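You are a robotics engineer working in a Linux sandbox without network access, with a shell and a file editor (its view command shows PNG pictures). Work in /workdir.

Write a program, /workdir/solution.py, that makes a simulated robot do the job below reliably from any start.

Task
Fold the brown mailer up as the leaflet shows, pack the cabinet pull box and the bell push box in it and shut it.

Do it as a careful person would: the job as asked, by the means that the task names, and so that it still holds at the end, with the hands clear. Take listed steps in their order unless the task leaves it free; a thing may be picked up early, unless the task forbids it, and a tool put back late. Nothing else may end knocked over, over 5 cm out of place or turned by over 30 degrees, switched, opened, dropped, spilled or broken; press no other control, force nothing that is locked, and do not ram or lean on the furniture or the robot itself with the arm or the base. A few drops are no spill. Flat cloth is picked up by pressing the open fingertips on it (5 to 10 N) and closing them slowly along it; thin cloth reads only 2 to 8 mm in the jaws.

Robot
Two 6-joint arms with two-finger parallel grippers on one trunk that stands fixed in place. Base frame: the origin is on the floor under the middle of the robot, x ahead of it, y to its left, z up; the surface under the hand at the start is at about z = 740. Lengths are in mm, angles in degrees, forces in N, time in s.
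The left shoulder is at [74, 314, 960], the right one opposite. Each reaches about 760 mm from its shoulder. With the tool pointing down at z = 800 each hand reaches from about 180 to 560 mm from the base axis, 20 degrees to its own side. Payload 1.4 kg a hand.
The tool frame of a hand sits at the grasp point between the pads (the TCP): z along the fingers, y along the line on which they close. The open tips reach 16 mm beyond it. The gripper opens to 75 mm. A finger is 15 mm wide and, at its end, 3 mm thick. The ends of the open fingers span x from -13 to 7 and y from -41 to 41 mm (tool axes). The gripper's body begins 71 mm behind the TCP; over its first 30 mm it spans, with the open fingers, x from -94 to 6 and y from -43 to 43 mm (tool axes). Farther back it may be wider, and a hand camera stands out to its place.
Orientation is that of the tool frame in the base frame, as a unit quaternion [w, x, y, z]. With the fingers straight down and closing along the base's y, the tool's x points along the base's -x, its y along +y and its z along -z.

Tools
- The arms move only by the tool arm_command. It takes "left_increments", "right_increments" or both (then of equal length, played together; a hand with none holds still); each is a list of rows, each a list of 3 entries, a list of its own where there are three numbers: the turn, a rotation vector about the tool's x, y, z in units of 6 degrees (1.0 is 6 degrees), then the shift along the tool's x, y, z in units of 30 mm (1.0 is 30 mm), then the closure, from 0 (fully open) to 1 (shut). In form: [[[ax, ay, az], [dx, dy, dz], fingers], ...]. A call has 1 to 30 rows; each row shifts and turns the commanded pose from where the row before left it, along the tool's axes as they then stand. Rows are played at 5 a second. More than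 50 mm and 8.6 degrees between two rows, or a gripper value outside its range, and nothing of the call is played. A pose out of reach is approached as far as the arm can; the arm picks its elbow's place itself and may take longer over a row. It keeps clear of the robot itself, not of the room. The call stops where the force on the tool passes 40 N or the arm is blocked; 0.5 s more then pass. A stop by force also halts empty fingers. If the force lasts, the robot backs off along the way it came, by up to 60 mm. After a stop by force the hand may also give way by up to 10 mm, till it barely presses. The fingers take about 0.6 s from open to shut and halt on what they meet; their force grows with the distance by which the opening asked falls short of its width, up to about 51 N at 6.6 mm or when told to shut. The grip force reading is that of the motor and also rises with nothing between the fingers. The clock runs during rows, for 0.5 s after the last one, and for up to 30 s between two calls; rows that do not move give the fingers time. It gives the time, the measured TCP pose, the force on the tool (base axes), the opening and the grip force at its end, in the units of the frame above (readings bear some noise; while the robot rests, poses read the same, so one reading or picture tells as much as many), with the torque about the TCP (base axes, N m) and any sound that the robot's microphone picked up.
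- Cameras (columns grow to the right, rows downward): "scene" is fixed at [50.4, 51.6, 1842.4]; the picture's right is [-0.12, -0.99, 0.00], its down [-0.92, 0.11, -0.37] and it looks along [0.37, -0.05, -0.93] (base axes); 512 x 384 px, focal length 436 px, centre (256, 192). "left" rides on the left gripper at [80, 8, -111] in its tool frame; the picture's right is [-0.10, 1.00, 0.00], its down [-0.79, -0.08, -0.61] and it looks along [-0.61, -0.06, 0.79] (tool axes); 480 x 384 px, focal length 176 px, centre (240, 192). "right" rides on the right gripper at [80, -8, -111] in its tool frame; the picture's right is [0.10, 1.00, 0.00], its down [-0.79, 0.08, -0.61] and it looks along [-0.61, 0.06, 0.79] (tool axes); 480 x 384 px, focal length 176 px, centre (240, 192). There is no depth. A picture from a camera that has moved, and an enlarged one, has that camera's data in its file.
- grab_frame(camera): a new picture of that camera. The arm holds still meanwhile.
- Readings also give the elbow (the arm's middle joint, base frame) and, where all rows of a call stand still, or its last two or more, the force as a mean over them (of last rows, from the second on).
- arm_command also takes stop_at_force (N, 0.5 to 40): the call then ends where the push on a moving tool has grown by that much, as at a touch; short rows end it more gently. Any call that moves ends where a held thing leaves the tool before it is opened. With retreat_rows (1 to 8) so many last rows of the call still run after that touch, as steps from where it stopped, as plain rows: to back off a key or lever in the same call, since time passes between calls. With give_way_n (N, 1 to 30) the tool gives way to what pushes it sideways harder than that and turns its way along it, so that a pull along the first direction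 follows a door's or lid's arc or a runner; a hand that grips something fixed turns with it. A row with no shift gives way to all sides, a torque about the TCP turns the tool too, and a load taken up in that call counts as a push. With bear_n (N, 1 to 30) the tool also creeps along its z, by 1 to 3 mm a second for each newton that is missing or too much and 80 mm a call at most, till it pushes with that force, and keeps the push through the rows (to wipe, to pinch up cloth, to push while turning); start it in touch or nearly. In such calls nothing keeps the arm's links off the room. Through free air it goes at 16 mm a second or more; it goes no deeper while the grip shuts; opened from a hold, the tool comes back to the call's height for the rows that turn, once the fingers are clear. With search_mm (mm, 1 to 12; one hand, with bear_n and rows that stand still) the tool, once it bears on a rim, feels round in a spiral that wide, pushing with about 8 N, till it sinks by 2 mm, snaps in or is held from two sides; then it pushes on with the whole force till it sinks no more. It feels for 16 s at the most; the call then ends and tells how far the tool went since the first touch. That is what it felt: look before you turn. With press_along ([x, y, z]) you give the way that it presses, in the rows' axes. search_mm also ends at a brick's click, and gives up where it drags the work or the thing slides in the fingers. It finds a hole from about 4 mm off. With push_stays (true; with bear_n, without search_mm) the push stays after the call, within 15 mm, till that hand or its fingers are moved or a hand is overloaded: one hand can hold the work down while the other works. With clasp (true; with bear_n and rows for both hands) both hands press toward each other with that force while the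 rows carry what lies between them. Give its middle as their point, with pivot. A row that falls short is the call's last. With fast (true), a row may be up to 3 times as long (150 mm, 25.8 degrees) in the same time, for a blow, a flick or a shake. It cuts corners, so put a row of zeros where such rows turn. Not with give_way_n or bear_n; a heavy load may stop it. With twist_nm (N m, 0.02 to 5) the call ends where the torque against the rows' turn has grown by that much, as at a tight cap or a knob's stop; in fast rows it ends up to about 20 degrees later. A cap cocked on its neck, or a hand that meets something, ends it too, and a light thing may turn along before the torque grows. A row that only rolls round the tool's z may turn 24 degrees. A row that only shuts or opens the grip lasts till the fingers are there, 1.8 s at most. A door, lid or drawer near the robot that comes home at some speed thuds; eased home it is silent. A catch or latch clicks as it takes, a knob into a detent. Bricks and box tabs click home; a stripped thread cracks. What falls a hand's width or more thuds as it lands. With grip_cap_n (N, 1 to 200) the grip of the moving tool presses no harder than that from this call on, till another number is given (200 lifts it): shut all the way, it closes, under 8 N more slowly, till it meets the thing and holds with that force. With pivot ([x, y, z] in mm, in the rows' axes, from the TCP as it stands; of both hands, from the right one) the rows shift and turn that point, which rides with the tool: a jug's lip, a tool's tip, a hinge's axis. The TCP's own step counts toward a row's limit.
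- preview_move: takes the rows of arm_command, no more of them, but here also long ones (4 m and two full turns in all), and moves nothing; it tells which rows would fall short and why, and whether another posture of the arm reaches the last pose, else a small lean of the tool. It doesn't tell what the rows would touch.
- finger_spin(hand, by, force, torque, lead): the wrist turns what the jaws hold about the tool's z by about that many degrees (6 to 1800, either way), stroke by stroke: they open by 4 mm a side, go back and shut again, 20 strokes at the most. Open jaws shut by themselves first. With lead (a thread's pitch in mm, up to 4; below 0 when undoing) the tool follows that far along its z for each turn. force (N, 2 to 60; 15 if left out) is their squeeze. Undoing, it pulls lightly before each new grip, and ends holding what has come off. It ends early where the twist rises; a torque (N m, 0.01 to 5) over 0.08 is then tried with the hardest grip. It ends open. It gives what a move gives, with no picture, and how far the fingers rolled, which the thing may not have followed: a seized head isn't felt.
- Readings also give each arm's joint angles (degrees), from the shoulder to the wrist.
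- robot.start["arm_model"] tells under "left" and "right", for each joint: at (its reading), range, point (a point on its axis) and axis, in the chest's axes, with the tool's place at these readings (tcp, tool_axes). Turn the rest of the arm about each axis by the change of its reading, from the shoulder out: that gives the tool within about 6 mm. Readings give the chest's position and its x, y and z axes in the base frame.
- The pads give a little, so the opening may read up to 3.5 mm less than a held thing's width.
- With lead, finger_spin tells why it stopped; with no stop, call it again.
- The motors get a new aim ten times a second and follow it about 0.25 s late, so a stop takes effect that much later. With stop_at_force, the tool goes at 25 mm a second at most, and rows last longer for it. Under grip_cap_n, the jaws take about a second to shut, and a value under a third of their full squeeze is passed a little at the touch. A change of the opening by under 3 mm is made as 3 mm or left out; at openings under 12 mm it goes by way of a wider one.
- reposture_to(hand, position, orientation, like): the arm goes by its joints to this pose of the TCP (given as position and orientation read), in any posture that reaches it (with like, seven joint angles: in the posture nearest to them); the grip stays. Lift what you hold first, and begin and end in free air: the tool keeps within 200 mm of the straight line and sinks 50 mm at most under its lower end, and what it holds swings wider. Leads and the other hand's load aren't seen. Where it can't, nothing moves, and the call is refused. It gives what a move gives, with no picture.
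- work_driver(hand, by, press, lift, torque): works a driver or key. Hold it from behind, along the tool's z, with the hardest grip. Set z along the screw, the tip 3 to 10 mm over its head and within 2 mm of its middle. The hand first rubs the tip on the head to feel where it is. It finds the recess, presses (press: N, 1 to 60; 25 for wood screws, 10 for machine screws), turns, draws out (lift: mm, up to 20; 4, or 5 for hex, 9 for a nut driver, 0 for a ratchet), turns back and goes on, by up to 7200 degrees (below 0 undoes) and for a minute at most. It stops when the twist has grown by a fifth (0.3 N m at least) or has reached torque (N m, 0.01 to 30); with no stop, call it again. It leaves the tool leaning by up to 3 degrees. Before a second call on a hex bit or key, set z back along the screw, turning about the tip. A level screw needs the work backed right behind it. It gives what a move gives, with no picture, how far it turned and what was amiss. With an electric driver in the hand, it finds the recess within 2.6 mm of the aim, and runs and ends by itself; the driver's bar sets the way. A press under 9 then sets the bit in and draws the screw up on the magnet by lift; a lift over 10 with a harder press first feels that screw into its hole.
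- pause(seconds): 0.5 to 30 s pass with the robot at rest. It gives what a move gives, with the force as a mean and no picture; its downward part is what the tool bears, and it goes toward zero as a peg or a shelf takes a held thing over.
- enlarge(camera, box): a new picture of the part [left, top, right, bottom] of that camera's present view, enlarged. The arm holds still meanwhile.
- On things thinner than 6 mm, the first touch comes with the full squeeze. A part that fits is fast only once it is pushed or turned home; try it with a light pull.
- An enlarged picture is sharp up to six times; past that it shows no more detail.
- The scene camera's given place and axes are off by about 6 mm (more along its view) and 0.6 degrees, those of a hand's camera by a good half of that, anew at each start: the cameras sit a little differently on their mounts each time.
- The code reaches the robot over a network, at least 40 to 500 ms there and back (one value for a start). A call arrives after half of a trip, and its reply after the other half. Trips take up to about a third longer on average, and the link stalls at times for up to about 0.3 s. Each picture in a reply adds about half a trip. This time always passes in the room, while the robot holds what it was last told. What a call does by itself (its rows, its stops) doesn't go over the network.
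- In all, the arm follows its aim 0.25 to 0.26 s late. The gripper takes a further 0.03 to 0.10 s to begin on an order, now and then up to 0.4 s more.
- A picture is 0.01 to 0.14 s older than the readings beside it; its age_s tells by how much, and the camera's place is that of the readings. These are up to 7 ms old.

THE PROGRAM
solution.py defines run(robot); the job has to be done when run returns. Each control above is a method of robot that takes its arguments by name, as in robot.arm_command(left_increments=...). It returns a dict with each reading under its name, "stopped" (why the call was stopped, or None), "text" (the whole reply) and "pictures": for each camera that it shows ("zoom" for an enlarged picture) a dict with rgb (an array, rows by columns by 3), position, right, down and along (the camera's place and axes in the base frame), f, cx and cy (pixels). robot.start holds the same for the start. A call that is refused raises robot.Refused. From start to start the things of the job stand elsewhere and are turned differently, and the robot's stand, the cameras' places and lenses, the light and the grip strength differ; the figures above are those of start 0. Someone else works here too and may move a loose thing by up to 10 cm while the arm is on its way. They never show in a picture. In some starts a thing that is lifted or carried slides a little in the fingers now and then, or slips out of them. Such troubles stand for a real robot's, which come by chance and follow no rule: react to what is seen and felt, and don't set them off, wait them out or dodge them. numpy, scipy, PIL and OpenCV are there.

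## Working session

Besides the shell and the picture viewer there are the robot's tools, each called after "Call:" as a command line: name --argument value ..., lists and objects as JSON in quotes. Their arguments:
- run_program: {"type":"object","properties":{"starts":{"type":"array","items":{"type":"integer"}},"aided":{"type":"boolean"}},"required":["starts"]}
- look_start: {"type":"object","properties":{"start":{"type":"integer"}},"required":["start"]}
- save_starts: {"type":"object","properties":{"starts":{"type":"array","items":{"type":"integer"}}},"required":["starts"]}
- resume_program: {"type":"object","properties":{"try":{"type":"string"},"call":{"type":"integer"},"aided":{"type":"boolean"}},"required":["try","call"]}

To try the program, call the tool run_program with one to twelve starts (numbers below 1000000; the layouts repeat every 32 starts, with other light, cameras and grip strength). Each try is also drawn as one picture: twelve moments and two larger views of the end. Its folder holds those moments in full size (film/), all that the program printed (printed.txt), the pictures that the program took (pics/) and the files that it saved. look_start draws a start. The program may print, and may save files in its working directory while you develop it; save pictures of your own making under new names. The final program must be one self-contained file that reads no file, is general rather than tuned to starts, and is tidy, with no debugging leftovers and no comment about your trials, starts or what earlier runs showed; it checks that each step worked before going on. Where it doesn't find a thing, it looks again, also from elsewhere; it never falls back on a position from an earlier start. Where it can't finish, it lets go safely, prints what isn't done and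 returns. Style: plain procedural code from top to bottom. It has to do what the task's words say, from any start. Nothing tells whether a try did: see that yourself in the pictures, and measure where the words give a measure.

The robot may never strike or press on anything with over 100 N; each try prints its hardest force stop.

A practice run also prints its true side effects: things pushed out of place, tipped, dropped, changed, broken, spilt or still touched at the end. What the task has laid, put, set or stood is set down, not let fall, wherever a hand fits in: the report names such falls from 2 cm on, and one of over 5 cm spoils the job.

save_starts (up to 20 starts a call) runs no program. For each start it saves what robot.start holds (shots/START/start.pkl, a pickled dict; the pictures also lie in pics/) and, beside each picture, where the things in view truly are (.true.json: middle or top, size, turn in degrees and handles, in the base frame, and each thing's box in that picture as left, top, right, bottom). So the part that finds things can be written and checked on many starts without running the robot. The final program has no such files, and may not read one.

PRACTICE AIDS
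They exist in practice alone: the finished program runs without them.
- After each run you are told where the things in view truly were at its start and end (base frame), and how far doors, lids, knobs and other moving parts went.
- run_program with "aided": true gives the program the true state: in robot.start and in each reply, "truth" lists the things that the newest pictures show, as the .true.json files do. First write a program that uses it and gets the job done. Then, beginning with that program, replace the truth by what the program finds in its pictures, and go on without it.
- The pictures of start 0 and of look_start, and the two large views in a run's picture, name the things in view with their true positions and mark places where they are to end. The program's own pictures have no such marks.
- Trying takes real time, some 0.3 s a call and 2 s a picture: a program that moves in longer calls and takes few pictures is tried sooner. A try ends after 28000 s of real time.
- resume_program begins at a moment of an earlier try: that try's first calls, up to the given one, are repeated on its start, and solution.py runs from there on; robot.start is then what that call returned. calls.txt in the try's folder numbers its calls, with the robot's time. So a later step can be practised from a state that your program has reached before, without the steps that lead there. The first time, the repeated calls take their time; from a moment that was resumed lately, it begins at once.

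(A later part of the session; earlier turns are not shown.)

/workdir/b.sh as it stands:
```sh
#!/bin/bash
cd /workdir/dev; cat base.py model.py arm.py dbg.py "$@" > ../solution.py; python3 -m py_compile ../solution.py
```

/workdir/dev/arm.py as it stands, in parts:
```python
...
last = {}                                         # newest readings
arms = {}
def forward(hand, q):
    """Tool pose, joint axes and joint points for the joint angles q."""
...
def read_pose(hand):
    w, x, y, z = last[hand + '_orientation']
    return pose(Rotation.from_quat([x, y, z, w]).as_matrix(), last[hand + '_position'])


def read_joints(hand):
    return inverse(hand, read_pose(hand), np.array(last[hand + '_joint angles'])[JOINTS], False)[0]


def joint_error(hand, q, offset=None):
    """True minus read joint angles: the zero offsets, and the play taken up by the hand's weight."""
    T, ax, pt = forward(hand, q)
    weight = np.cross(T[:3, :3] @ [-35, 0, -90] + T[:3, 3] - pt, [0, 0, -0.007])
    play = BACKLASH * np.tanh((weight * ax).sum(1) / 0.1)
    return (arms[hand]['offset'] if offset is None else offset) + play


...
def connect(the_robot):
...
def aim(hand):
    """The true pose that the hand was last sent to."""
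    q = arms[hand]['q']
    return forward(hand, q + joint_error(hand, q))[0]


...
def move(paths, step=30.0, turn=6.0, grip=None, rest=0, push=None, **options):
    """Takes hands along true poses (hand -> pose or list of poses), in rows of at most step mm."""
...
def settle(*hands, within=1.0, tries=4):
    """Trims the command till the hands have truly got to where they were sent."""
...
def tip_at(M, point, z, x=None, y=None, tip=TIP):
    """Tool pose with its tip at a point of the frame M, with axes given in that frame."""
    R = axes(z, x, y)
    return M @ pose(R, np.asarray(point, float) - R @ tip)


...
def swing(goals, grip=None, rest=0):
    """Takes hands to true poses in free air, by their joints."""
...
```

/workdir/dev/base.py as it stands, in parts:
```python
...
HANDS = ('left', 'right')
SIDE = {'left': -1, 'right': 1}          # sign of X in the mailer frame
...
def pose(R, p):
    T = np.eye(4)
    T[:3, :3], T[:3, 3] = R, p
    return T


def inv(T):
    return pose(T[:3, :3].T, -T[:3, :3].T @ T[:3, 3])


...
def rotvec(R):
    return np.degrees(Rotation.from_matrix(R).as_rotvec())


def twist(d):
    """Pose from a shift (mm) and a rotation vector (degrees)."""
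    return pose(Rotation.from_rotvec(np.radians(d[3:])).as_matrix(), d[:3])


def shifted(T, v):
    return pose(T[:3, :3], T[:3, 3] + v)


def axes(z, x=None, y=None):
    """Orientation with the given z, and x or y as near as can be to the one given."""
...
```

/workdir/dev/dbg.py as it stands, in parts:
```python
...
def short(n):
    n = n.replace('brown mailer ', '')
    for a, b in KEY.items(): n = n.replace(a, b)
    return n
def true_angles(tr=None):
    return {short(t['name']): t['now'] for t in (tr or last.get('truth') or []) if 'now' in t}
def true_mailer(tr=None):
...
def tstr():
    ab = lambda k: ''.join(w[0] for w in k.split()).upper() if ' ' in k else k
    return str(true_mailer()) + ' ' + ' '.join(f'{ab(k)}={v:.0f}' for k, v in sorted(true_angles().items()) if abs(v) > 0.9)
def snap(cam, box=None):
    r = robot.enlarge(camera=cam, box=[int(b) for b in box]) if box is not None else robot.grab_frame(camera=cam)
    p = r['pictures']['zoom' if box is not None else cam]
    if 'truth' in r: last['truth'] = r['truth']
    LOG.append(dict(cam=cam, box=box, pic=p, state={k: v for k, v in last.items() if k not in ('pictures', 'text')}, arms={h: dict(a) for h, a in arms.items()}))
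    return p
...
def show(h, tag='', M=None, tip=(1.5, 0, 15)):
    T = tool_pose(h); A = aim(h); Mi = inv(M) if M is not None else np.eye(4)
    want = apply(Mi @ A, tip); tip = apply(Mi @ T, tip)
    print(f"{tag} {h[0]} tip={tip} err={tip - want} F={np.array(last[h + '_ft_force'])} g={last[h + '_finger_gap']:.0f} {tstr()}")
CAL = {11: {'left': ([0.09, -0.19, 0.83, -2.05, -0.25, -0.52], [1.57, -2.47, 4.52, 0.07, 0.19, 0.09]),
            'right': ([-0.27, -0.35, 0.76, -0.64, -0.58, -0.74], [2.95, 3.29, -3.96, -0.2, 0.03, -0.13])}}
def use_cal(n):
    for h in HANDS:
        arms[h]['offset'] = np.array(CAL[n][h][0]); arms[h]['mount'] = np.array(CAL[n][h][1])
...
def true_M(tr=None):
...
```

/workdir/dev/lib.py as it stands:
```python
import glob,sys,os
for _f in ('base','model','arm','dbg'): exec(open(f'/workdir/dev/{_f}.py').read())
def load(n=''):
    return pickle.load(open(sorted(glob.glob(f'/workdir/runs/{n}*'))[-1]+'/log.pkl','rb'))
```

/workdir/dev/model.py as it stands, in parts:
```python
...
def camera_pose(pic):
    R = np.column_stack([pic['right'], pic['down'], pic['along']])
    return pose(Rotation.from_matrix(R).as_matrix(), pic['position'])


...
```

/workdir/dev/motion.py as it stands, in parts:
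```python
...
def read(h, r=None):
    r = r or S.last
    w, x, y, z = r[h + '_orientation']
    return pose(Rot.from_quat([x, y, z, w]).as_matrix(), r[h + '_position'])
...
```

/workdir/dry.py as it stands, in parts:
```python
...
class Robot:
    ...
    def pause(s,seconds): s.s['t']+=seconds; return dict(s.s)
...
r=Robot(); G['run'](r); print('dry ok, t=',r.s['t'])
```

View /workdir/start0/pics/000_scene.png

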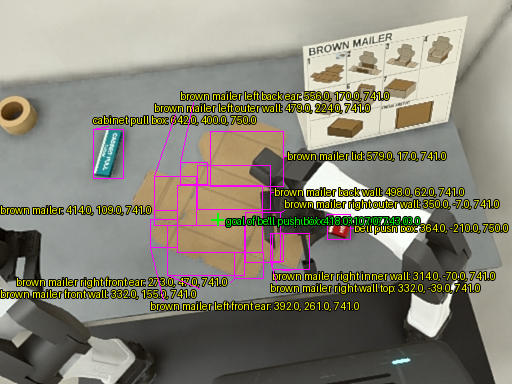

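```bash
cd /workdir && python3 tab.py | cut -c1-170; cat dev/calstudy.py; cat dev/flatfit.py; cat dev/e1.py | head -50
```

```text
0 [414.0, 109.0, 741.0] -119.0 [196.0, 123.0, 3.0] ([642.0, 400.0], 165.0, [140.0, 45.0, 21.0]) ([364.0, -210.0], 153.0, [90.0, 50.0, 20.0]) None [  50.4   51.6 1842.4] 4
1 [374.0, -66.0, 741.0] -78.0 [196.0, 123.0, 3.0] ([661.0, 276.0], -17.0, [140.0, 45.0, 21.0]) ([390.0, -476.0], -97.0, [90.0, 50.0, 20.0]) None [ 202.8 -264.6 1807.9] 42
2 [279.0, 56.0, 741.0] -102.0 [196.0, 123.0, 3.0] ([412.0, 451.0], -149.0, [140.0, 45.0, 21.0]) ([397.0, -181.0], -169.0, [90.0, 50.0, 20.0]) None [ 158.9  148.1 1891.9] 
3 [417.0, 80.0, 741.0] -58.0 [196.0, 123.0, 3.0] ([350.0, 449.0], -138.0, [140.0, 45.0, 21.0]) ([419.0, -242.0], -81.0, [90.0, 50.0, 20.0]) None [ 176.9  -37.2 1839.4] 42
4 [332.0, -99.0, 741.0] -89.0 [196.0, 123.0, 3.0] ([639.0, 203.0], -76.0, [140.0, 45.0, 21.0]) ([473.0, -376.0], -58.0, [90.0, 50.0, 20.0]) None [ 212.5   59.8 1869.5] 43
5 [477.0, 99.0, 741.0] 164.0 [196.0, 123.0, 3.0] ([671.0, 368.0], 0.0, [140.0, 45.0, 21.0]) ([343.0, -254.0], 126.0, [90.0, 50.0, 20.0]) None [ 202.4  226.7 1812.7] 421.3
6 [477.0, 23.0, 741.0] 144.0 [196.0, 123.0, 3.0] ([504.0, 332.0], -94.0, [140.0, 45.0, 21.0]) ([514.0, -380.0], 79.0, [90.0, 50.0, 20.0]) None [ -58.    57.6 2218. ] 527.
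7 [287.0, 52.0, 741.0] -92.0 [196.0, 123.0, 3.0] ([403.0, 385.0], -64.0, [140.0, 45.0, 21.0]) ([436.0, -218.0], 31.0, [90.0, 50.0, 20.0]) None [ -36.5 -381.8 2199.6] 527.
8 [364.0, 196.0, 741.0] -88.0 [196.0, 123.0, 3.0] ([446.0, 479.0], -66.0, [140.0, 45.0, 21.0]) ([307.0, -234.0], -23.0, [90.0, 50.0, 20.0]) None [-170.7 -477.4 1932.1] 52
9 [371.0, 84.0, 741.0] 179.0 [196.0, 123.0, 3.0] ([496.0, 420.0], 106.0, [140.0, 45.0, 21.0]) ([451.0, -295.0], 76.0, [90.0, 50.0, 20.0]) None [  62.1  154.5 1871.3] 508.
10 [368.0, -38.0, 741.0] 137.0 [196.0, 123.0, 3.0] ([583.0, 377.0], -25.0, [140.0, 45.0, 21.0]) ([424.0, -368.0], -161.0, [90.0, 50.0, 20.0]) None [  52.3 -778.5 1671.8] 
11 [369.0, 14.0, 741.0] -94.0 [196.0, 123.0, 3.0] ([390.0, 347.0], -19.0, [140.0, 45.0, 21.0]) ([494.0, -270.0], 17.0, [90.0, 50.0, 20.0]) None [ -92.5 -198.6 2151.9] 527
12 [552.0, 121.0, 741.0] 91.0 [196.0, 123.0, 3.0] ([443.0, 459.0], 90.0, [140.0, 45.0, 21.0]) ([337.0, -103.0], -112.0, [90.0, 50.0, 20.0]) ([719.0, -298.0], -97.0, [420.
13 [284.0, 79.0, 741.0] -105.0 [196.0, 123.0, 3.0] ([535.0, 366.0], -61.0, [140.0, 45.0, 21.0]) ([544.0, -178.0], -37.0, [90.0, 50.0, 20.0]) None [ 128.4 -168.5 1825.3] 4
14 [277.0, -24.0, 741.0] -106.0 [196.0, 123.0, 3.0] ([480.0, 256.0], -47.0, [140.0, 45.0, 21.0]) ([433.0, -315.0], 84.0, [90.0, 50.0, 20.0]) None [ 113.5 -698.2 1639.8] 4
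15 [367.0, 112.0, 741.0] -91.0 [196.0, 123.0, 3.0] ([473.0, 466.0], -127.0, [140.0, 45.0, 21.0]) ([520.0, -268.0], 74.0, [90.0, 50.0, 20.0]) ([726.0, -380.0], -96.0, [420
16 [273.0, 1.0, 741.0] -114.0 [196.0, 123.0, 3.0] ([494.0, 274.0], 155.0, [140.0, 45.0, 21.0]) ([292.0, -315.0], 58.0, [90.0, 50.0, 20.0]) None [-110.4 -359.7 2207.6] 527
17 [384.0, -94.0, 741.0] 102.0 [196.0, 123.0, 3.0] ([329.0, 207.0], 31.0, [140.0, 45.0, 21.0]) ([370.0, -428.0], -163.0, [90.0, 50.0, 20.0]) None [ 148.8   -5.9 1836.9] 3
18 [363.0, 86.0, 741.0] -100.0 [196.0, 123.0, 3.0] ([467.0, 447.0], -131.0, [140.0, 45.0, 21.0]) ([505.0, -353.0], 88.0, [90.0, 50.0, 20.0]) None [ 6.0000e-01 -2.3700e+01
19 [317.0, -51.0, 741.0] 28.0 [196.0, 123.0, 3.0] ([490.0, 279.0], 149.0, [140.0, 45.0, 21.0]) ([450.0, -348.0], 76.0, [90.0, 50.0, 20.0]) ([662.0, -449.0], -73.0, [420.0
20 [417.0, -41.0, 741.0] -74.0 [196.0, 123.0, 3.0] ([576.0, 367.0], -140.0, [140.0, 45.0, 21.0]) ([427.0, -357.0], 77.0, [90.0, 50.0, 20.0]) None [ 235.5 -817.5 1579.8] 3
21 [288.0, 41.0, 741.0] -126.0 [196.0, 123.0, 3.0] ([473.0, 355.0], 151.0, [140.0, 45.0, 21.0]) ([286.0, -301.0], -39.0, [90.0, 50.0, 20.0]) None [  59.2  403.1 2186.6] 5
22 [437.0, -9.0, 741.0] -48.0 [196.0, 123.0, 3.0] ([297.0, 267.0], -173.0, [140.0, 45.0, 21.0]) ([401.0, -363.0], 46.0, [90.0, 50.0, 20.0]) None [ -62.3 -373.5 2177.2] 52
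23 [361.0, 188.0, 741.0] -101.0 [196.0, 123.0, 3.0] ([562.0, 427.0], -75.0, [140.0, 45.0, 21.0]) ([397.0, -279.0], -157.0, [90.0, 50.0, 20.0]) ([656.0, -279.0], -96.0, [4
24 [335.0, -30.0, 741.0] -83.0 [196.0, 123.0, 3.0] ([525.0, 218.0], -19.0, [140.0, 45.0, 21.0]) ([513.0, -238.0], 66.0, [90.0, 50.0, 20.0]) None [ -51.4  864.3 1260.4] 52
25 [339.0, 65.0, 741.0] -80.0 [196.0, 123.0, 3.0] ([558.0, 447.0], 70.0, [140.0, 45.0, 21.0]) ([427.0, -230.0], -174.0, [90.0, 50.0, 20.0]) None [  27.1 -302.5 2236.9] 52
26 [377.0, 66.0, 741.0] -62.0 [196.0, 123.0, 3.0] ([465.0, 366.0], 50.0, [140.0, 45.0, 21.0]) ([315.0, -433.0], -126.0, [90.0, 50.0, 20.0]) None [ 152.4 -164.9 1909.7] 30
27 [400.0, 18.0, 741.0] -85.0 [196.0, 123.0, 3.0] ([483.0, 303.0], 154.0, [140.0, 45.0, 21.0]) ([556.0, -218.0], -144.0, [90.0, 50.0, 20.0]) ([755.0, -404.0], -91.0, [420
28 [336.0, -106.0, 741.0] -53.0 [196.0, 123.0, 3.0] ([296.0, 257.0], 60.0, [140.0, 45.0, 21.0]) ([461.0, -389.0], -6.0, [90.0, 50.0, 20.0]) None [  18.3 -400.6 2100.2] 52
29 [492.0, 73.0, 741.0] 94.0 [196.0, 123.0, 3.0] ([418.0, 351.0], 30.0, [140.0, 45.0, 21.0]) ([342.0, -195.0], -144.0, [90.0, 50.0, 20.0]) None [  66.5  354.1 2123.3] 442
30 [391.0, 297.0, 741.0] -161.0 [196.0, 123.0, 3.0] ([277.0, 515.0], -12.0, [140.0, 45.0, 21.0]) ([386.0, -259.0], 37.0, [90.0, 50.0, 20.0]) None [ 163.7 -596.5 1712.4] 4
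31 [382.0, 57.0, 741.0] -92.0 [196.0, 123.0, 3.0] ([458.0, 506.0], -18.0, [140.0, 45.0, 21.0]) ([420.0, -311.0], 102.0, [90.0, 50.0, 20.0]) ([645.0, -328.0], -77.0, [420.
brown mailer back wall 24 [ 0.1 61.5  0.   0.1 95.3  0.   1.  -0.   0.   0.   0.   0.  90.   0. ] 0.6
brown mailer front wall 20 [ -0.2 -61.5   0.   -0.1 -94.7   0.   -1.    0.    0.    0.    0.    0.   90.    0. ] 0.5
brown mailer inside 32 [ -0.1   4.    2.  152.   96. ] 0.4
brown mailer left back ear 25 [ -94.9   95.8    0.  -122.4   93.8    0.     0.     1.     0.  -144.2   89.8    0.    90.     0. ] 0.7
brown mailer left front ear 19 [ -94.8  -95.6    0.  -122.4  -93.7    0.     0.     1.     0.  -144.4  -89.6    0.    90.     0. ] 0.7
brown mailer left inner wall 24 [-172.1   -0.1    0.  -205.1    0.     0.    -0.     1.     0.  -230.4   -0.     0.    90.     0. ] 1.2
brown mailer left lid wing 15 [ -86.7  186.8    0.  -111.7  189.     0.     0.     1.     0.  -136.6  201.7    0.    90.     0. ] 1.0
brown mailer left outer wall 28 [ -98.2   -0.     0.  -132.    -0.     0.     0.     1.     0.     0.     0.     0.    90.     0. ] 0.8
brown mailer left wall top 26 [-165.3   -0.1    0.  -168.9    0.     0.     0.     1.     0.     0.     0.     0.    90.     0. ] 1.0
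brown mailer lid 15 [  0.1 128.4   0.    0.2 188.4   0.    1.   -0.    0.    0.    0.    0.   90.    0. ] 0.8
brown mailer right back ear 23 [ 94.9  95.6   0.  122.5  93.5   0.   -0.   -1.    0.  144.4  89.6   0.   90.    0. ] 0.8
brown mailer right front ear 22 [ 94.8 -95.7   0.  122.6 -93.7   0.   -0.   -1.    0.  144.4 -89.7   0.   90.    0. ] 0.8
brown mailer right inner wall 26 [172.   -0.    0.  205.1  -0.1   0.   -0.   -1.    0.  230.4  -0.1   0.   90.    0. ] 1.0
brown mailer right lid wing 14 [ 87.5 186.6   0.  112.3 188.8   0.   -0.   -1.    0.  137.3 201.3   0.   90.    0. ] 0.9
brown mailer right outer wall 27 [ 98.3   0.    0.  132.   -0.    0.   -0.   -1.    0.    0.    0.    0.   90.    0. ] 0.7
brown mailer right wall top 25 [165.3  -0.1   0.  168.9  -0.1   0.   -0.   -1.    0.    0.    0.    0.   90.    0. ] 0.9
brown mailer tuck flap 8 [  0.6 248.    0.    0.5 278.1   0.    1.   -0.    0.    0.7 300.1   0.   90.    0. ] 1.1
exec(open('/workdir/dev/flatfit.py').read().split("if __name__")[0])
from scipy.optimize import least_squares
J=[0,1,3,4,5,6]
def fk(am,q,full=False):
    T=np.eye(4); ax=[];pt=[]
    for k,j in enumerate(J):
        a=np.array(am['axis'][j]);p=np.array(am['point'][j])+[0,0,960]
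        ax.append(T[:3,:3]@a);pt.append(apply(T,p))
        R=rot(a,q[k]-am['at'][j]); T=T@pose(R,p-R@p)
    T=T@pose(Rot.from_matrix(np.array(am['tool_axes']).T).as_matrix(),np.array(am['tcp'])+[0,0,960])
    return (T,np.array(ax),np.array(pt)) if full else T
def grav(am,q):
    T,ax,pt=fk(am,q,True)
    ms=[(0.0,pt[0],0),(1.2,(pt[1]+pt[2])/2,1),(0.9,(pt[2]+pt[3])/2,2),(0.45,pt[4],3),(0.4,pt[5],4),(0.7,apply(T,[-35,0,-90]),5)]
    return np.array([sum(np.cross((p-pt[k])/1000,[0,0,-9.81*m])@ax[k] for m,p,l in ms if l>=k) for k in range(6)])
if __name__=='__main__':
 for st in (15,11,27):
  D=pickle.load(open(f'/workdir/dev/cal{st}.pkl','rb'))
  for h in HANDS:
    am=D['start']['arm_model'][h]; E=[e for e in D['log'][1:] if e['cam']==h and e['n']>100 and e['res']<0.3]
    Q=[np.array(e['state'][h+'_joint angles'])[J] for e in E]
    err=np.array([np.r_[fk(am,q)[:3,3]-read(h,e['state'])[:3,3],apart(fk(am,q),read(h,e['state']))[1]] for q,e in zip(Q,E)])
    print(st,h,len(E),'fk vs read',np.abs(err).max(0))
    G=[grav(am,q) for q in Q]
    for mode in (0,1,2):
        def res(x,raw=False):
            out=[]
            for q,e,g in zip(Q,E,G):
                dq=x[:6].copy()
                if mode>=1: dq+=g*x[15:21]
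                if mode>=2: dq+=np.tanh(g/0.1)*x[21:27]
                P=fk(am,q+dq)@inv(fk(am,q))@read(h,e['state'])
                P=pose(rot([0,0,1],x[14]),[x[12],x[13],0])@P
                cam=inv(read(h,e['state']))@camera_pose(e['pic'])
                P=P@cam@twist(np.r_[x[6:9],np.radians(x[9:12])])@inv(cam)
                out.append(np.r_[P[:3,3]-e['true'][:3,3],np.degrees(Rot.from_matrix(P[:3,:3]@e['true'][:3,:3].T).as_rotvec())])
            out=np.array(out)
            if raw: return out
            return np.r_[(out*[1,1,1,3,3,3]).ravel(),x[:6]/3,x[6:9]/3,x[9:12]/.4,x[12:14]/3,x[14]/.4,x[15:21]/1,x[21:27]/.5]
        x=least_squares(res,np.zeros(27)).x; np.set_printoptions(precision=2)
        print('   ',mode,'rms',res(x,True).std(0),'off',x[:6],'cam',x[6:12],*(['comp',x[15:21]] if mode else []),*(['back',x[21:27]] if mode>1 else []))
exec(open('/workdir/dev/motion.py').read()); exec(open('/workdir/dev/model.py').read())
import pickle,glob
from scipy.ndimage import map_coordinates
def brown(pic):
    im=cv2.GaussianBlur(pic['rgb'].astype('f4'),(0,0),0.7)
    return (im[...,0]-im[...,2])/(im.sum(-1)+60), im.mean(-1)
def twist(d):
    return pose(Rot.from_rotvec(d[3:]).as_matrix(),d[:3])
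def flatfit(pic,M,verbose=False):
    """returns camera<-mailer"""
    B,L=brown(pic); T=inv(camera_pose(pic))@M
    im=cv2.GaussianBlur(pic['rgb'].astype('f4'),(0,0),0.7); RB=im[...,0]-im[...,2]
    keep=~RIM_SLIT; at=RIM_AT[keep]; out=RIM_OUT[keep]
    for rng_ in (25,18,12,8,5,3,3,2):
        cam=inv(T)[:3,3]; P=at.copy(); P[:,2]=np.where(((cam-at)*out).sum(1)>0,-1.5,1.5)
        q=apply(T,P); uv=to_pixels(pic,q); tan=np.cross([0,0,1],out)
        t=to_pixels(pic,apply(T,P+tan))-uv; n=np.stack([t[:,1],-t[:,0]],1); n/=np.linalg.norm(n,axis=1,keepdims=True)+1e-9
        n*=np.sign(((to_pixels(pic,apply(T,P+out))-uv)*n).sum(1))[:,None]
        s=np.arange(-rng_-2,rng_+2.1,0.5); pts=uv[:,None]+s[None,:,None]*n[:,None]
        g=lambda I:map_coordinates(I,[pts[...,1],pts[...,0]],order=1,cval=np.nan)
        b=g(B); l=g(L); rb=g(RB)
        score=(b[:,:-8]-b[:,8:]); score[(l[:,8:]<48)|np.isnan(score)]=0
        j=score.argmax(1); ok=(score.max(1)>0.06)&(q[:,2]>20)
        d=np.nan_to_num(np.maximum(rb[:,:-1]-rb[:,1:],0))**2; sm=(s[:-1]+s[1:])/2
        w=d*(np.abs(sm[None]-s[j+4][:,None])<2); e=(w*sm).sum(1)/(w.sum(1)+1e-9)
        z=q[:,2:]; dq=np.c_[n*pic['f']/z,-(n*q[:,:2]).sum(1,keepdims=True)*pic['f']/z**2]
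        J=np.c_[dq,np.cross(q,dq)][ok]; e=e[ok]; x=np.zeros(6)
        for it in range(6):
            r=e-J@x; W=1/(1+(r/max(0.4,rng_/6))**2)
            x=np.linalg.solve(J.T@(J*W[:,None])+np.diag([1/100]*3+[100]*3),J.T@(W*e))
        T=twist(x)@T
    return T,ok.sum(),np.median(np.abs(r)),uv[ok]
def mailer_truth(tr):
    m=[t for t in tr if t['name']=='brown mailer'][0]
    A=[];Bq=[]
    key={'wall top':'top','outer wall':'outer','inner wall':'inner','lid wing':'wing','front wall':'front','back wall':'back','tuck flap':'flap'}
    yaw=m['yaw']; ys=[yaw]
    M=pose(rot([0,0,1],yaw),[*m['centre'][:2],741.5])
    return M
if __name__=='__main__':
  for st in (15,11,27):
    D=pickle.load(open(f'/workdir/runs/007_start{st}/log.pkl','rb')); M=mailer_truth(D['start']['truth'])
    for e in D['log'][1:]:
        T,n,res,uv=flatfit(e['pic'],M); h=e['cam']
        C=camera_pose(e['pic']); Ct=M@inv(T); Tr=read(h,e['state']); Tt=Ct@inv(C)@Tr
        e['true']=Tt; e['n']=n; e['res']=res
        if st==15: print(st,h,n,round(res,2),'dp',Tt[:3,3]-Tr[:3,3],'dcam',Ct[:3,3]-C[:3,3],'dR',np.degrees(Rot.from_matrix(Tt[:3,:3]@Tr[:3,:3].T).as_rotvec()),np.array(e['state'][h+'_joint angles']))
    pickle.dump(D,open(f'/workdir/dev/cal{st}.pkl','wb'))
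import pickle
def run(robot):
    begin(robot)
    log=[]
    def snap(cam,box=None):
        r=robot.enlarge(camera=cam,box=box) if box else robot.grab_frame(camera=cam)
        p=r['pictures']['zoom' if box else cam]
        log.append(dict(cam=cam,box=box,pic=p,state={k:v for k,v in S.last.items() if k!='pictures'},truth=r.get('truth')))
    # side views of the right gripper with the left camera
    down=axes([0,0,-1],x=[-1,0,0])
    move(right=pose(down,[330,-80,900]),left=pose(rot([1,0,0],-35)@rot([0,0,1],-90)@down,[330,200,880]),rest=2)
    show('right');show('left')
    snap('left');snap('right');snap('scene')
    move(right=pose(rot([0,0,1],90)@down,[330,-30,900]),rest=2)
    show('right');snap('left');snap('right')
    move(right=S.cmd['right'],grip=1,rest=4)
    snap('left');snap('right'); snap('right',[180,140,300,236])
    pickle.dump(log,open('log.pkl','wb'))
```

```bash
cd /workdir && python3 dev/calstudy.py 2>&1 | cut -c1-260 | grep -v '^    1'
```

```text
15 left 16 fk vs read [0.5 0.6 0.5 0.2]
Traceback (most recent call last):
  File "/workdir/dev/calstudy.py", line 40, in <module>
    x=least_squares(res,np.zeros(27)).x; np.set_printoptions(precision=2)
      ~~~~~~~~~~~~~^^^^^^^^^^^^^^^^^^
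  File "/workdir/dev/calstudy.py", line 34, in res
    cam=inv(read(h,e['state']))@camera_pose(e['pic'])
                                ~~~~~~~~~~~^^^^^^^^^^
  File "<string>", line 89, in camera_pose
NameError: name 'Rotation' is not defined
```

```bash
cd /workdir && cat > dev/cal2.py <<'E'
exec(open('/workdir/dev/lib.py').read())
class R: pass
np.set_printoptions(precision=2)
for st in (11,15,27):
    D=pickle.load(open(f'/workdir/dev/cal{st}.pkl','rb')); r=R(); r.start=D['start']; connect(r)
    out={}
    for h in HANDS:
        E=[e for e in D['log'][1:] if e['cam']==h and e['n']>100 and e['res']<0.3]
        Q=[];C=[];W=[]
        for e in E:
            last.update(e['state']); Q.append(read_joints(h)); c=inv(read_pose(h))@camera_pose(e['pic']); C.append(c); W.append(e['true']@c)
        def res(x,raw=False):
            o=[]
            for q,c,w in zip(Q,C,W):
                P=forward(h,q+joint_error(h,q,x[:6]))[0]@c@twist(x[6:12])
                o.append(np.r_[P[:3,3]-w[:3,3],rotvec(P[:3,:3]@w[:3,:3].T)])
            o=np.array(o)
            return o if raw else np.r_[(o*[1,1,1,3,3,3]).ravel(),x[:6]/3,x[6:9]/3,x[9:12]/.4]
        x=least_squares(res,np.zeros(12)).x; out[h]=(x[:6].round(2).tolist(),x[6:].round(2).tolist()); print(res(x,True).std(0))
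    print(st,out)
E
python3 dev/cal2.py
```

```text
[1.44 0.95 1.2  0.18 0.13 0.19]
[0.61 0.74 0.53 0.15 0.15 0.15]
11 {'left': ([0.03, -1.02, 1.85, -2.31, -0.23, -0.37], [1.58, -2.99, 5.04, 0.08, 0.2, 0.07]), 'right': ([0.07, -0.48, 0.66, -0.65, -0.45, -0.39], [2.7, 2.58, -3.23, -0.13, 0.08, -0.09])}
[0.83 2.19 1.69 0.29 0.22 0.18]
[1.01 1.09 0.93 0.15 0.11 0.21]
15 {'left': ([-1.5, 1.12, -1.28, 2.51, -1.87, -4.87], [-2.0, -6.1, -0.44, -0.05, -0.39, -0.07]), 'right': ([-0.49, 0.53, -0.24, 0.99, -0.01, -1.22], [0.89, -1.19, -5.84, 0.05, -0.37, -0.34])}
[1.24 0.89 1.24 0.23 0.13 0.23]
[1.13 1.29 1.48 0.17 0.09 0.18]
27 {'left': ([-1.3, -0.75, 1.56, -0.6, -2.22, 2.16], [-1.8, -0.34, -2.0, 0.06, -0.17, -0.08]), 'right': ([0.29, -1.32, 2.26, -2.45, 0.24, 3.28], [-1.18, 0.82, -0.14, 0.45, -0.08, 0.06])}
```

```bash
cd /workdir && python3 - <<'E'
import re
s=open('dev/dbg.py').read()
a=s.index('CAL = {'); b=s.index('def use_cal')
s=s[:a]+"""CAL = {11: {'left': ([0.09, -0.19, 0.83, -2.05, -0.25, -0.52], [1.57, -2.47, 4.52, 0.07, 0.19, 0.09]),
            'right': ([-0.27, -0.35, 0.76, -0.64, -0.58, -0.74], [2.95, 3.29, -3.96, -0.2, 0.03, -0.13])},
       27: {'left': ([-1.3, -0.75, 1.56, -0.6, -2.22, 2.16], [-1.8, -0.34, -2.0, 0.06, -0.17, -0.08]), 'right': ([0.29, -1.32, 2.26, -2.45, 0.24, 3.28], [-1.18, 0.82, -0.14, 0.45, -0.08, 0.06])}}
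"""+s[b:]
open('dev/dbg.py','w').write(s)
E
cat > dev/e6.py <<'E'
def run(r):
    connect(r); use_cal(27)
    down=axes([0,0,-1],x=[-1,0,0])
    swing({h:pose(down,[250,-SIDE[h]*400,950]) for h in HANDS})
    snap('scene')
    M=true_M(); V=lambda *v: M[:3,:3]@v
    FT=[1.5,37.5,15]; arms['right']['tip']=FT
    L=lambda z: tip_at(M,[0,40,z],[0.7,-0.3,-1],x=[-1,0,0])
    R=lambda Y,Z: tip_at(M,[45,Y,Z],[0,np.tan(np.radians(al)),-1],x=[1,0,0],tip=FT)
    arc=lambda a,r=66.2: R(-61.5-r*np.cos(np.radians(a)),r*np.sin(np.radians(a))-1)
    arms['left']['grip']=1; al=8
    swing({'left':L(60),'right':R(-134,60)})
    move({'left':L(10)},step=15,rest=2); settle('left')
    move({'left':L(3)},step=3); move({'left':L(3)},push={'left':V(0,0,-22)})
    for al,N in ((8,13),(0,13),(20,13),(8,19)):
        M=true_M()
        move({'right':R(-135,12)},step=15,rest=1); settle('right')
        move({'right':R(-132,0)},step=4)
        move({'right':R(-132,-1)},push={'right':V(0,0,-3)})
        move({'right':R(-127.7,-1),'left':aim('left')},push={'right':V(0,N,-3),'left':V(0,-N*.7,-22)},rest=1); show('right',f'al{al} N{N}',M,FT)
        for a in (10,20,35,50):
            move({'right':arc(a)},push={'right':V(0,N*np.cos(np.radians(a*.7)),-N*np.sin(np.radians(a*.7))+2)},step=3); show('right',f'   {a}',M,FT)
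            if true_angles()['front']<2: break
        got=true_angles()['front']
        move({'right':aim('right'),'left':aim('left')},push={'right':V(0,0,0),'left':V(0,0,-22)}); move({'right':shifted(aim('right'),V(0,-30,10))},step=10,rest=1); print('   free',tstr())
        if got>15: break
    if got>15:
        r.pause(seconds=5); last.update(r.pause(seconds=1)); print('later',tstr())
        al=25
        move({'right':R(-150,40)}); move({'right':R(-140,4)},step=10)
        for a in (45,70,90,110,130,150):
            al=25 if a<90 else 45
            P=lambda a,r=45: R(-61.5-r*np.cos(np.radians(a))-1.5*np.sin(np.radians(a)),max(3,r*np.sin(np.radians(a))-1.5*np.cos(np.radians(a))))
            move({'right':[P(b) for b in np.arange(10,a+1,10)]+[P(a)]},step=12); show('right',f'push {a}',M,FT)
            move({'right':[P(b) for b in np.arange(a-10,9,-15)]},step=20,rest=2); print('   free',tstr())
    snap('scene')
E
./b.sh e6.py && python3 dry.py 27 | tail -5
```

```text
al8 N13 r tip=[  45.  -127.7   -1. ] err=[0. 0. 0.] F=[-0.8  0.3 -0.4] g=75 400,18,741,-85,0 
   10 r tip=[  45.  -126.7   10.5] err=[0. 0. 0.] F=[-0.8  0.3 -0.4] g=75 400,18,741,-85,0 Traceback (most recent call last):
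  File "/workdir/dry.py", line 30, in <module>
    r=Robot(); G['run'](r); print('dry ok, t=',r.s['t'])
               ~~~~~~~~^^^
  File "/workdir/solution.py", line 451, in run
    if true_angles()['front']<2: break
       ~~~~~~~~~~~~~^^^^^^^^^
KeyError: 'front'
```

```bash
cd /workdir && python3 - <<'E'
s=open('dev/dbg.py').read()
s=s.replace("""    return {short(t['name']): t['now'] for t in (tr or last.get('truth') or []) if 'now' in t}""","""    import collections
    return collections.defaultdict(float, {short(t['name']): t['now'] for t in (tr or last.get('truth') or []) if 'now' in t})""")
open('dev/dbg.py','w').write(s)
E
./b.sh e6.py && python3 dry.py 27 | tail -2
```

```text
   free 400,18,741,-85,0 
dry ok, t= 55.3
```

Call:
run_program --starts '[27]' --aided true

```text
start 27: the program ran to its end; ended at 67 s after 51 calls; force stops 0; side effects: return mailer is still touched; picture: runs/016_start27/film.png
truly, at the start (base frame, mm): brown mailer middle [400.0, 18.0, 741.0], turned -85.0 degrees; cabinet pull box middle [483.0, 303.0, 750.0], turned 154.0 degrees; brown mailer inside top [404.0, 18.0, 743.0], turned -85.0 degrees; bell push box middle [556.0, -218.0, 750.0], turned -144.0 degrees; brown mailer left inner wall middle [384.0, 223.0, 741.0], turned to 0.0 degrees (shut 90.0, open 0.0); brown mailer right inner wall middle [417.0, -186.0, 741.0], turned to 0.0 degrees (shut 90.0, open 0.0); brown mailer left wall top middle [387.0, 186.0, 741.0], turned to 0.0 degrees (shut 90.0, open 0.0); brown mailer right wall top middle [414.0, -150.0, 741.0], turned to 0.0 degrees (shut 90.0, open 0.0); leaflet middle [755.0, -404.0, 873.0], turned -91.0 degrees; brown mailer left outer wall middle [390.0, 150.0,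 741.0], turned to 0.0 degrees (shut 90.0, open 0.0); brown mailer right front ear middle [317.0, -112.0, 741.0], turned to -0.0 degrees (shut 90.0, open 0.0)
truly, at the end (base frame, mm): brown mailer middle [409.0, 19.0, 741.0], turned -85.0 degrees; cabinet pull box middle [483.0, 303.0, 750.0], turned 154.0 degrees; brown mailer inside top [413.0, 19.0, 743.0], turned -85.0 degrees; bell push box middle [556.0, -218.0, 750.0], turned -144.0 degrees; brown mailer back wall middle [504.0, 27.0, 742.0], turned to 0.0 degrees (shut 90.0, open 0.0); brown mailer front wall middle [315.0, 10.0, 742.0], turned to -0.0 degrees (shut 90.0, open 0.0); brown mailer right front ear middle [327.0, -112.0, 742.0], turned to 0.1 degrees (shut 90.0, open 0.0); brown mailer left back ear middle [492.0, 149.0, 742.0], turned to 0.1 degrees (shut 90.0, open 0.0); brown mailer left outer wall middle [398.0, 150.0, 742.0], turned to 0.1 degrees (shut 90.0, open 0.0); brown mailer right back ear middle [514.0, -95.0, 742.0], turned to 0.1 degrees (shut 90.0, open 0.0); brown mailer lid middle [597.0, 35.0, 742.0], turned to -0.0 degrees (shut 90.0, open 0.0); brown mailer right outer wall middle [421.0, -113.0, 742.0], turned to 0.1 degrees (shut 90.0, open 0.0); brown mailer left wall top middle [394.0, 187.0, 742.0], turned to -0.0 degrees (shut 90.0, open 0.0); brown mailer left lid wing middle [588.0, 147.0, 742.0], turned to 0.0 degrees (shut 90.0, open 0.0); brown mailer left front ear middle [305.0, 132.0, 742.0], turned to 0.1 degrees (shut 90.0, open 0.0); brown mailer right wall top middle [424.0, -149.0, 742.0], turned to -0.0 degrees (shut 90.0, open 0.0)
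truly, parts that move: brown mailer left inner wall turns from 90 (shut) to 0 (open) degrees: 0 at the start, 0 to 0 on the way, 0 at the end; brown mailer right inner wall turns from 90 (shut) to 0 (open) degrees: 0 at the start, 0 to 0 on the way, 0 at the end; brown mailer left wall top turns from 90 (shut) to 0 (open) degrees: 0 at the start, 0 to 0 on the way, -0 at the end; brown mailer right wall top turns from 90 (shut) to 0 (open) degrees: 0 at the start, 0 to 0 on the way, -0 at the end; brown mailer left outer wall turns from 90 (shut) to 0 (open) degrees: 0 at the start, 0 to 0.1 on the way, 0.1 at the end; brown mailer right front ear turns from 90 (shut) to 0 (open) degrees: -0 at the start, -0 to 0.1 on the way, 0.1 at the end; brown mailer left front ear turns from 90 (shut) to 0 (open) degrees: -0 at the start, -0 to 0.1 on the way, 0.1 at the end; brown mailer right outer wall turns from 90 (shut) to 0 (open) degrees: 0 at the start, 0 to 0.1 on the way, 0.1 at the end
  >> left hand out of reach, approached as far as the arm can: row 8 (row 8: the arm would meet the other arm; short by 4.0 mm and 1.0 degrees)
  >> left hand out of reach, approached as far as the arm can: row 4 (row 4: the arm would meet the other arm; short by 11.0 mm and 2.0 degrees)
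  >> right hand out of reach, approached as far as the arm can: row 4 (row 4: the arm would meet the other arm; short by 10.0 mm and 2.0 degrees)
al8 N13 r tip=[  47.1 -124.3    1.2] err=[2.1 3.4 2.2] F=[-12.5  -5.    0.7] g=75 400,18,741,-85,0 
  >> right hand out of reach, approached as far as the arm can: row 2 (row 2: the arm would meet the other arm; short by 3.0 mm and 0.0 degrees)
   10 r tip=[  47.3 -124.1    1.4] err=[ 2.3  2.6 -9.1] F=[-10.3  -2.1  -2.2] g=75 400,18,741,-85,0 
   free 400,18,741,-85,0 
  >> left hand out of reach, approached as far as the arm can: row 3 (row 3: the arm would meet the other arm; short by 12.0 mm and 3.0 degrees)
  >> right hand out of reach, approached as far as the arm can: row 3 (row 3: the arm would meet the other arm; short by 11.0 mm and 2.0 degrees)
al0 N13 r tip=[  41.7 -123.4    1.8] err=[-3.3  4.3  2.8] F=[-10.4  -4.2   6. ] g=75 402,18,741,-85,0 
  >> right hand out of reach, approached as far as the arm can: row 1 (row 1: the arm would meet the other arm; short by 5.0 mm and 1.0 degrees)
   10 r tip=[  41.7 -123.3    1.8] err=[-3.3  3.4 -8.7] F=[-8.8 -2.9  5.1] g=75 402,18,741,-85,0 
   free 402,18,741,-85,0 
al20 N13 r tip=[  41.3 -137.3    1.8] err=[-3.7 -9.6  2.8] F=[-5.5 -5.6  1. ] g=75 402,18,741,-85,0 
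   10 r tip=[  40.5 -125.     4.5] err=[-4.5  1.7 -6. ] F=[-6.6 -1.8 -1.8] g=75 403,19,741,-85,0 front=1
  >> right hand out of reach, approached as far as the arm can: row 3 (row 3: the arm would meet the robot's body; short by 7.0 mm and 0.0 degrees)
   free 403,19,741,-85,0 front=1
  >> stops so far: 1
  >> stopped in row 7 (left hand): the arm was blocked (hand on something outside); the commanded pose is now the measured one
stopped: stopped in row 7 (left hand): the arm was blocked (hand on something outside); the commanded pose is now the measured one
al8 N19 r tip=[  41.1 -145.6    1.2] err=[0. 0. 0.] F=[2.3 1.2 1.8] g=75 409,19,741,-85,0 
  >> stops so far: 1
   10 r tip=[ 18.8 -17.3  43.6] err=[-26.2 109.4  33.1] F=[-1.2 -1.  -1.9] g=75 409,19,742,-85,0 
  >> stops so far: 1
  >> stops so far: 1
   free 409,19,741,-85,0
```

View /workdir/runs/016_start27/film.png

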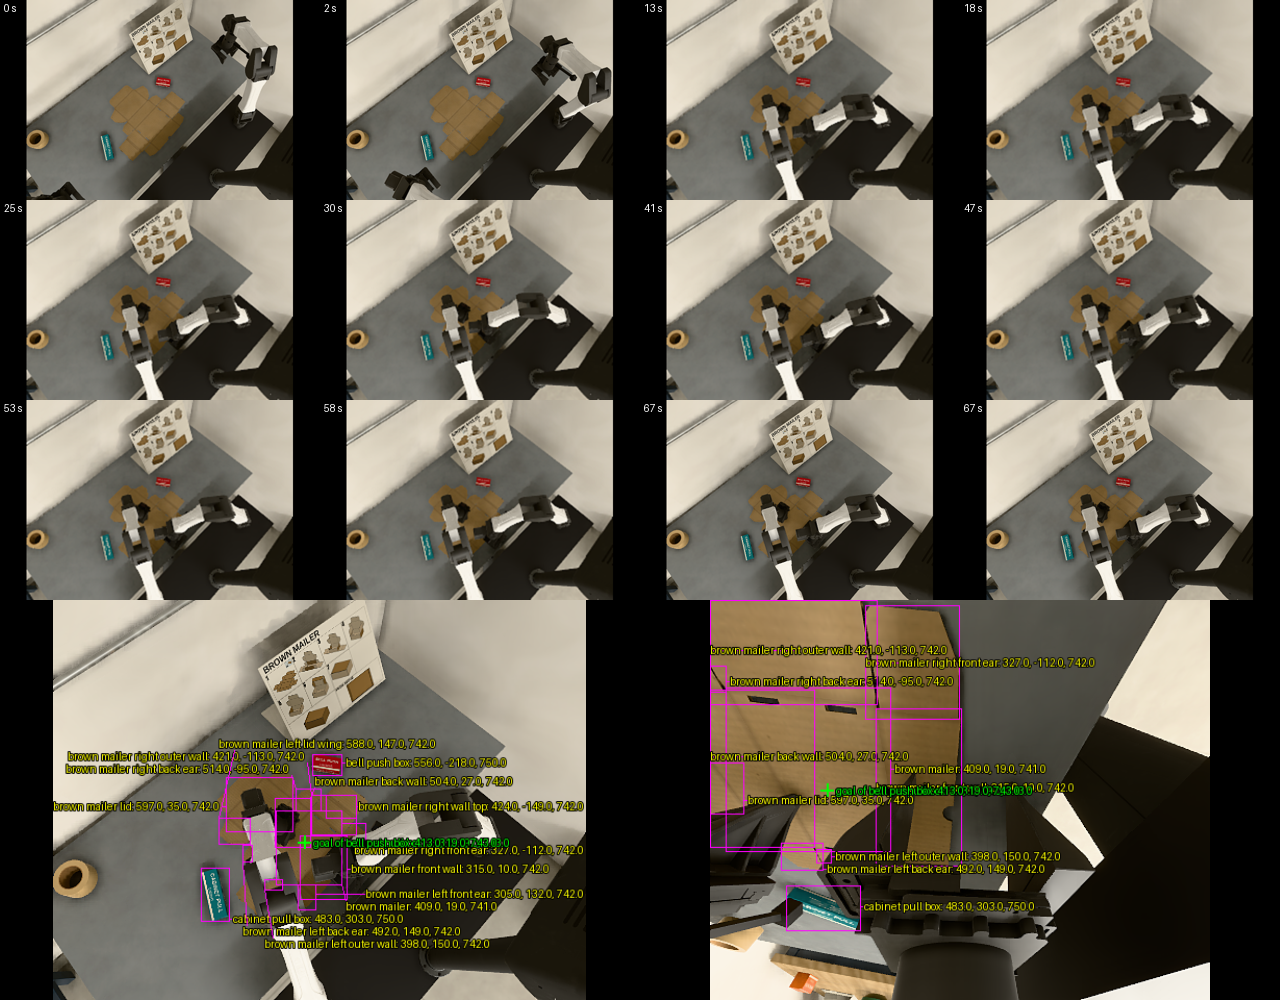

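```bash
cd /workdir && ls runs/016_start27 runs/016_start27/film; head -c 1500 runs/016_start27/calls.txt
```

```text
runs/016_start27:
calls.txt
film
film.png
pics
printed.txt
solution.py

runs/016_start27/film:
00_0s.png
01_2s.png
02_13s.png
03_18s.png
04_25s.png
05_30s.png
06_41s.png
07_47s.png
08_53s.png
09_58s.png
10_67s.png
11_67s.png
1 1.6 s arm_command
2 1.7 s grab_frame
3 6.1 s arm_command
4 7.8 s arm_command
5 9.0 s arm_command
6 11.3 s arm_command
7 12.9 s arm_command
8 13.9 s arm_command
9 14.9 s arm_command
10 15.9 s arm_command
11 16.9 s arm_command
12 18.4 s arm_command
13 19.2 s arm_command
14 20.6 s arm_command
15 21.6 s arm_command
16 23.2 s arm_command
17 24.8 s arm_command
18 26.0 s arm_command
19 27.0 s arm_command
20 27.9 s arm_command
21 29.0 s arm_command
22 29.9 s arm_command
23 31.4 s arm_command
24 32.2 s arm_command
25 33.4 s arm_command
26 34.2 s arm_command
27 35.8 s arm_command
28 37.4 s arm_command
29 39.1 s arm_command
30 40.1 s arm_command
31 41.1 s arm_command
32 42.1 s arm_command
33 43.1 s arm_command
34 44.5 s arm_command
35 45.3 s arm_command
36 47.1 s arm_command
37 48.5 s arm_command
38 50.1 s arm_command
39 51.3 s arm_command
40 52.7 s arm_command
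41 53.8 s arm_command
42 54.8 s arm_command
43 55.8 s arm_command
44 56.8 s arm_command
45 58.2 s arm_command
46 59.0 s arm_command
47 61.0 s arm_command
48 63.2 s arm_command
49 65.4 s arm_command
50 67.0 s arm_command
51 67.2 s grab_frame
```

```bash
cd /workdir
cat > dev/e7.py <<'E'
def run(r):
    connect(r); use_cal(27)
    down=axes([0,0,-1],x=[-1,0,0])
    swing({h:pose(down,[250,-SIDE[h]*400,950]) for h in HANDS})
    snap('scene')
    M=true_M(); V=lambda *v: M[:3,:3]@v
    h='right'; A=np.array([1.5,-38.5,15]); B=np.array([1.5,37.5,15])
    P=lambda a,z=1.5: tip_at(M,[45,-55,z],[0,-np.sin(np.radians(a)),-np.cos(np.radians(a))],x=[1,0,0],tip=A)
    # left camera watches
    swing({h:P(-2.3,50),'left':tip_at(M,[-110,-100,60],[1,0,-1.0],x=[0,0,1])})
    for F,N in ((22,10),(25,16),(15,6)):
        M=true_M()
        move({h:P(-2.3,8)},step=15,rest=2,grip=0); settle(h)
        arms[h]['tip']=np.array([1.5,-10,15])
        move({h:P(-2.3)},step=3); move({h:P(-2.3)},push={h:V(0,0,-8)},rest=1); show(h,f'F{F} N{N} A',M,A); show(h,'     B',M,B)
        arms[h]['tip']=np.array([1.5,-30,15])
        move({h:P(-2.3)},push={h:V(0,0,-F)},rest=1); show(h,'   A',M,A); show(h,'     B',M,B)
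        move({h:P(-2.3)},grip=1,rest=8,grip_cap_n=N); show(h,f"   shut {last[h+'_finger_force']} {last[h+'_finger_gap']}",M,B)
        snap('left')
        arms[h]['tip']=A
        for a in (10,20,35,50):
            move({h:P(a)},turn=3); show(h,f"   {a} {last[h+'_finger_force']} {last[h+'_finger_gap']}",M,B)
            if a==20: snap('left')
            if true_angles()['front']<2: break
        got=true_angles()['front']
        move({h:aim(h)},grip=0,rest=3); print('  opened',tstr())
        move({h:aim(h)},push={h:V(0,0,0)}); move({h:shifted(aim(h),V(0,0,40))},step=10,rest=1); print('   free',tstr())
        if got>15: break
    last.update(r.pause(seconds=5)); print('later',tstr())
    snap('left')
E
./b.sh e7.py && python3 dry.py 27 | tail -22 | cut -c1-100 | grep -v tip
```

```text
  opened 400,18,741,-85,0 
   free 400,18,741,-85,0 
  opened 400,18,741,-85,0 
   free 400,18,741,-85,0 
  opened 400,18,741,-85,0 
   free 400,18,741,-85,0 
later 400,18,741,-85,0 
dry ok, t= 59.3
```

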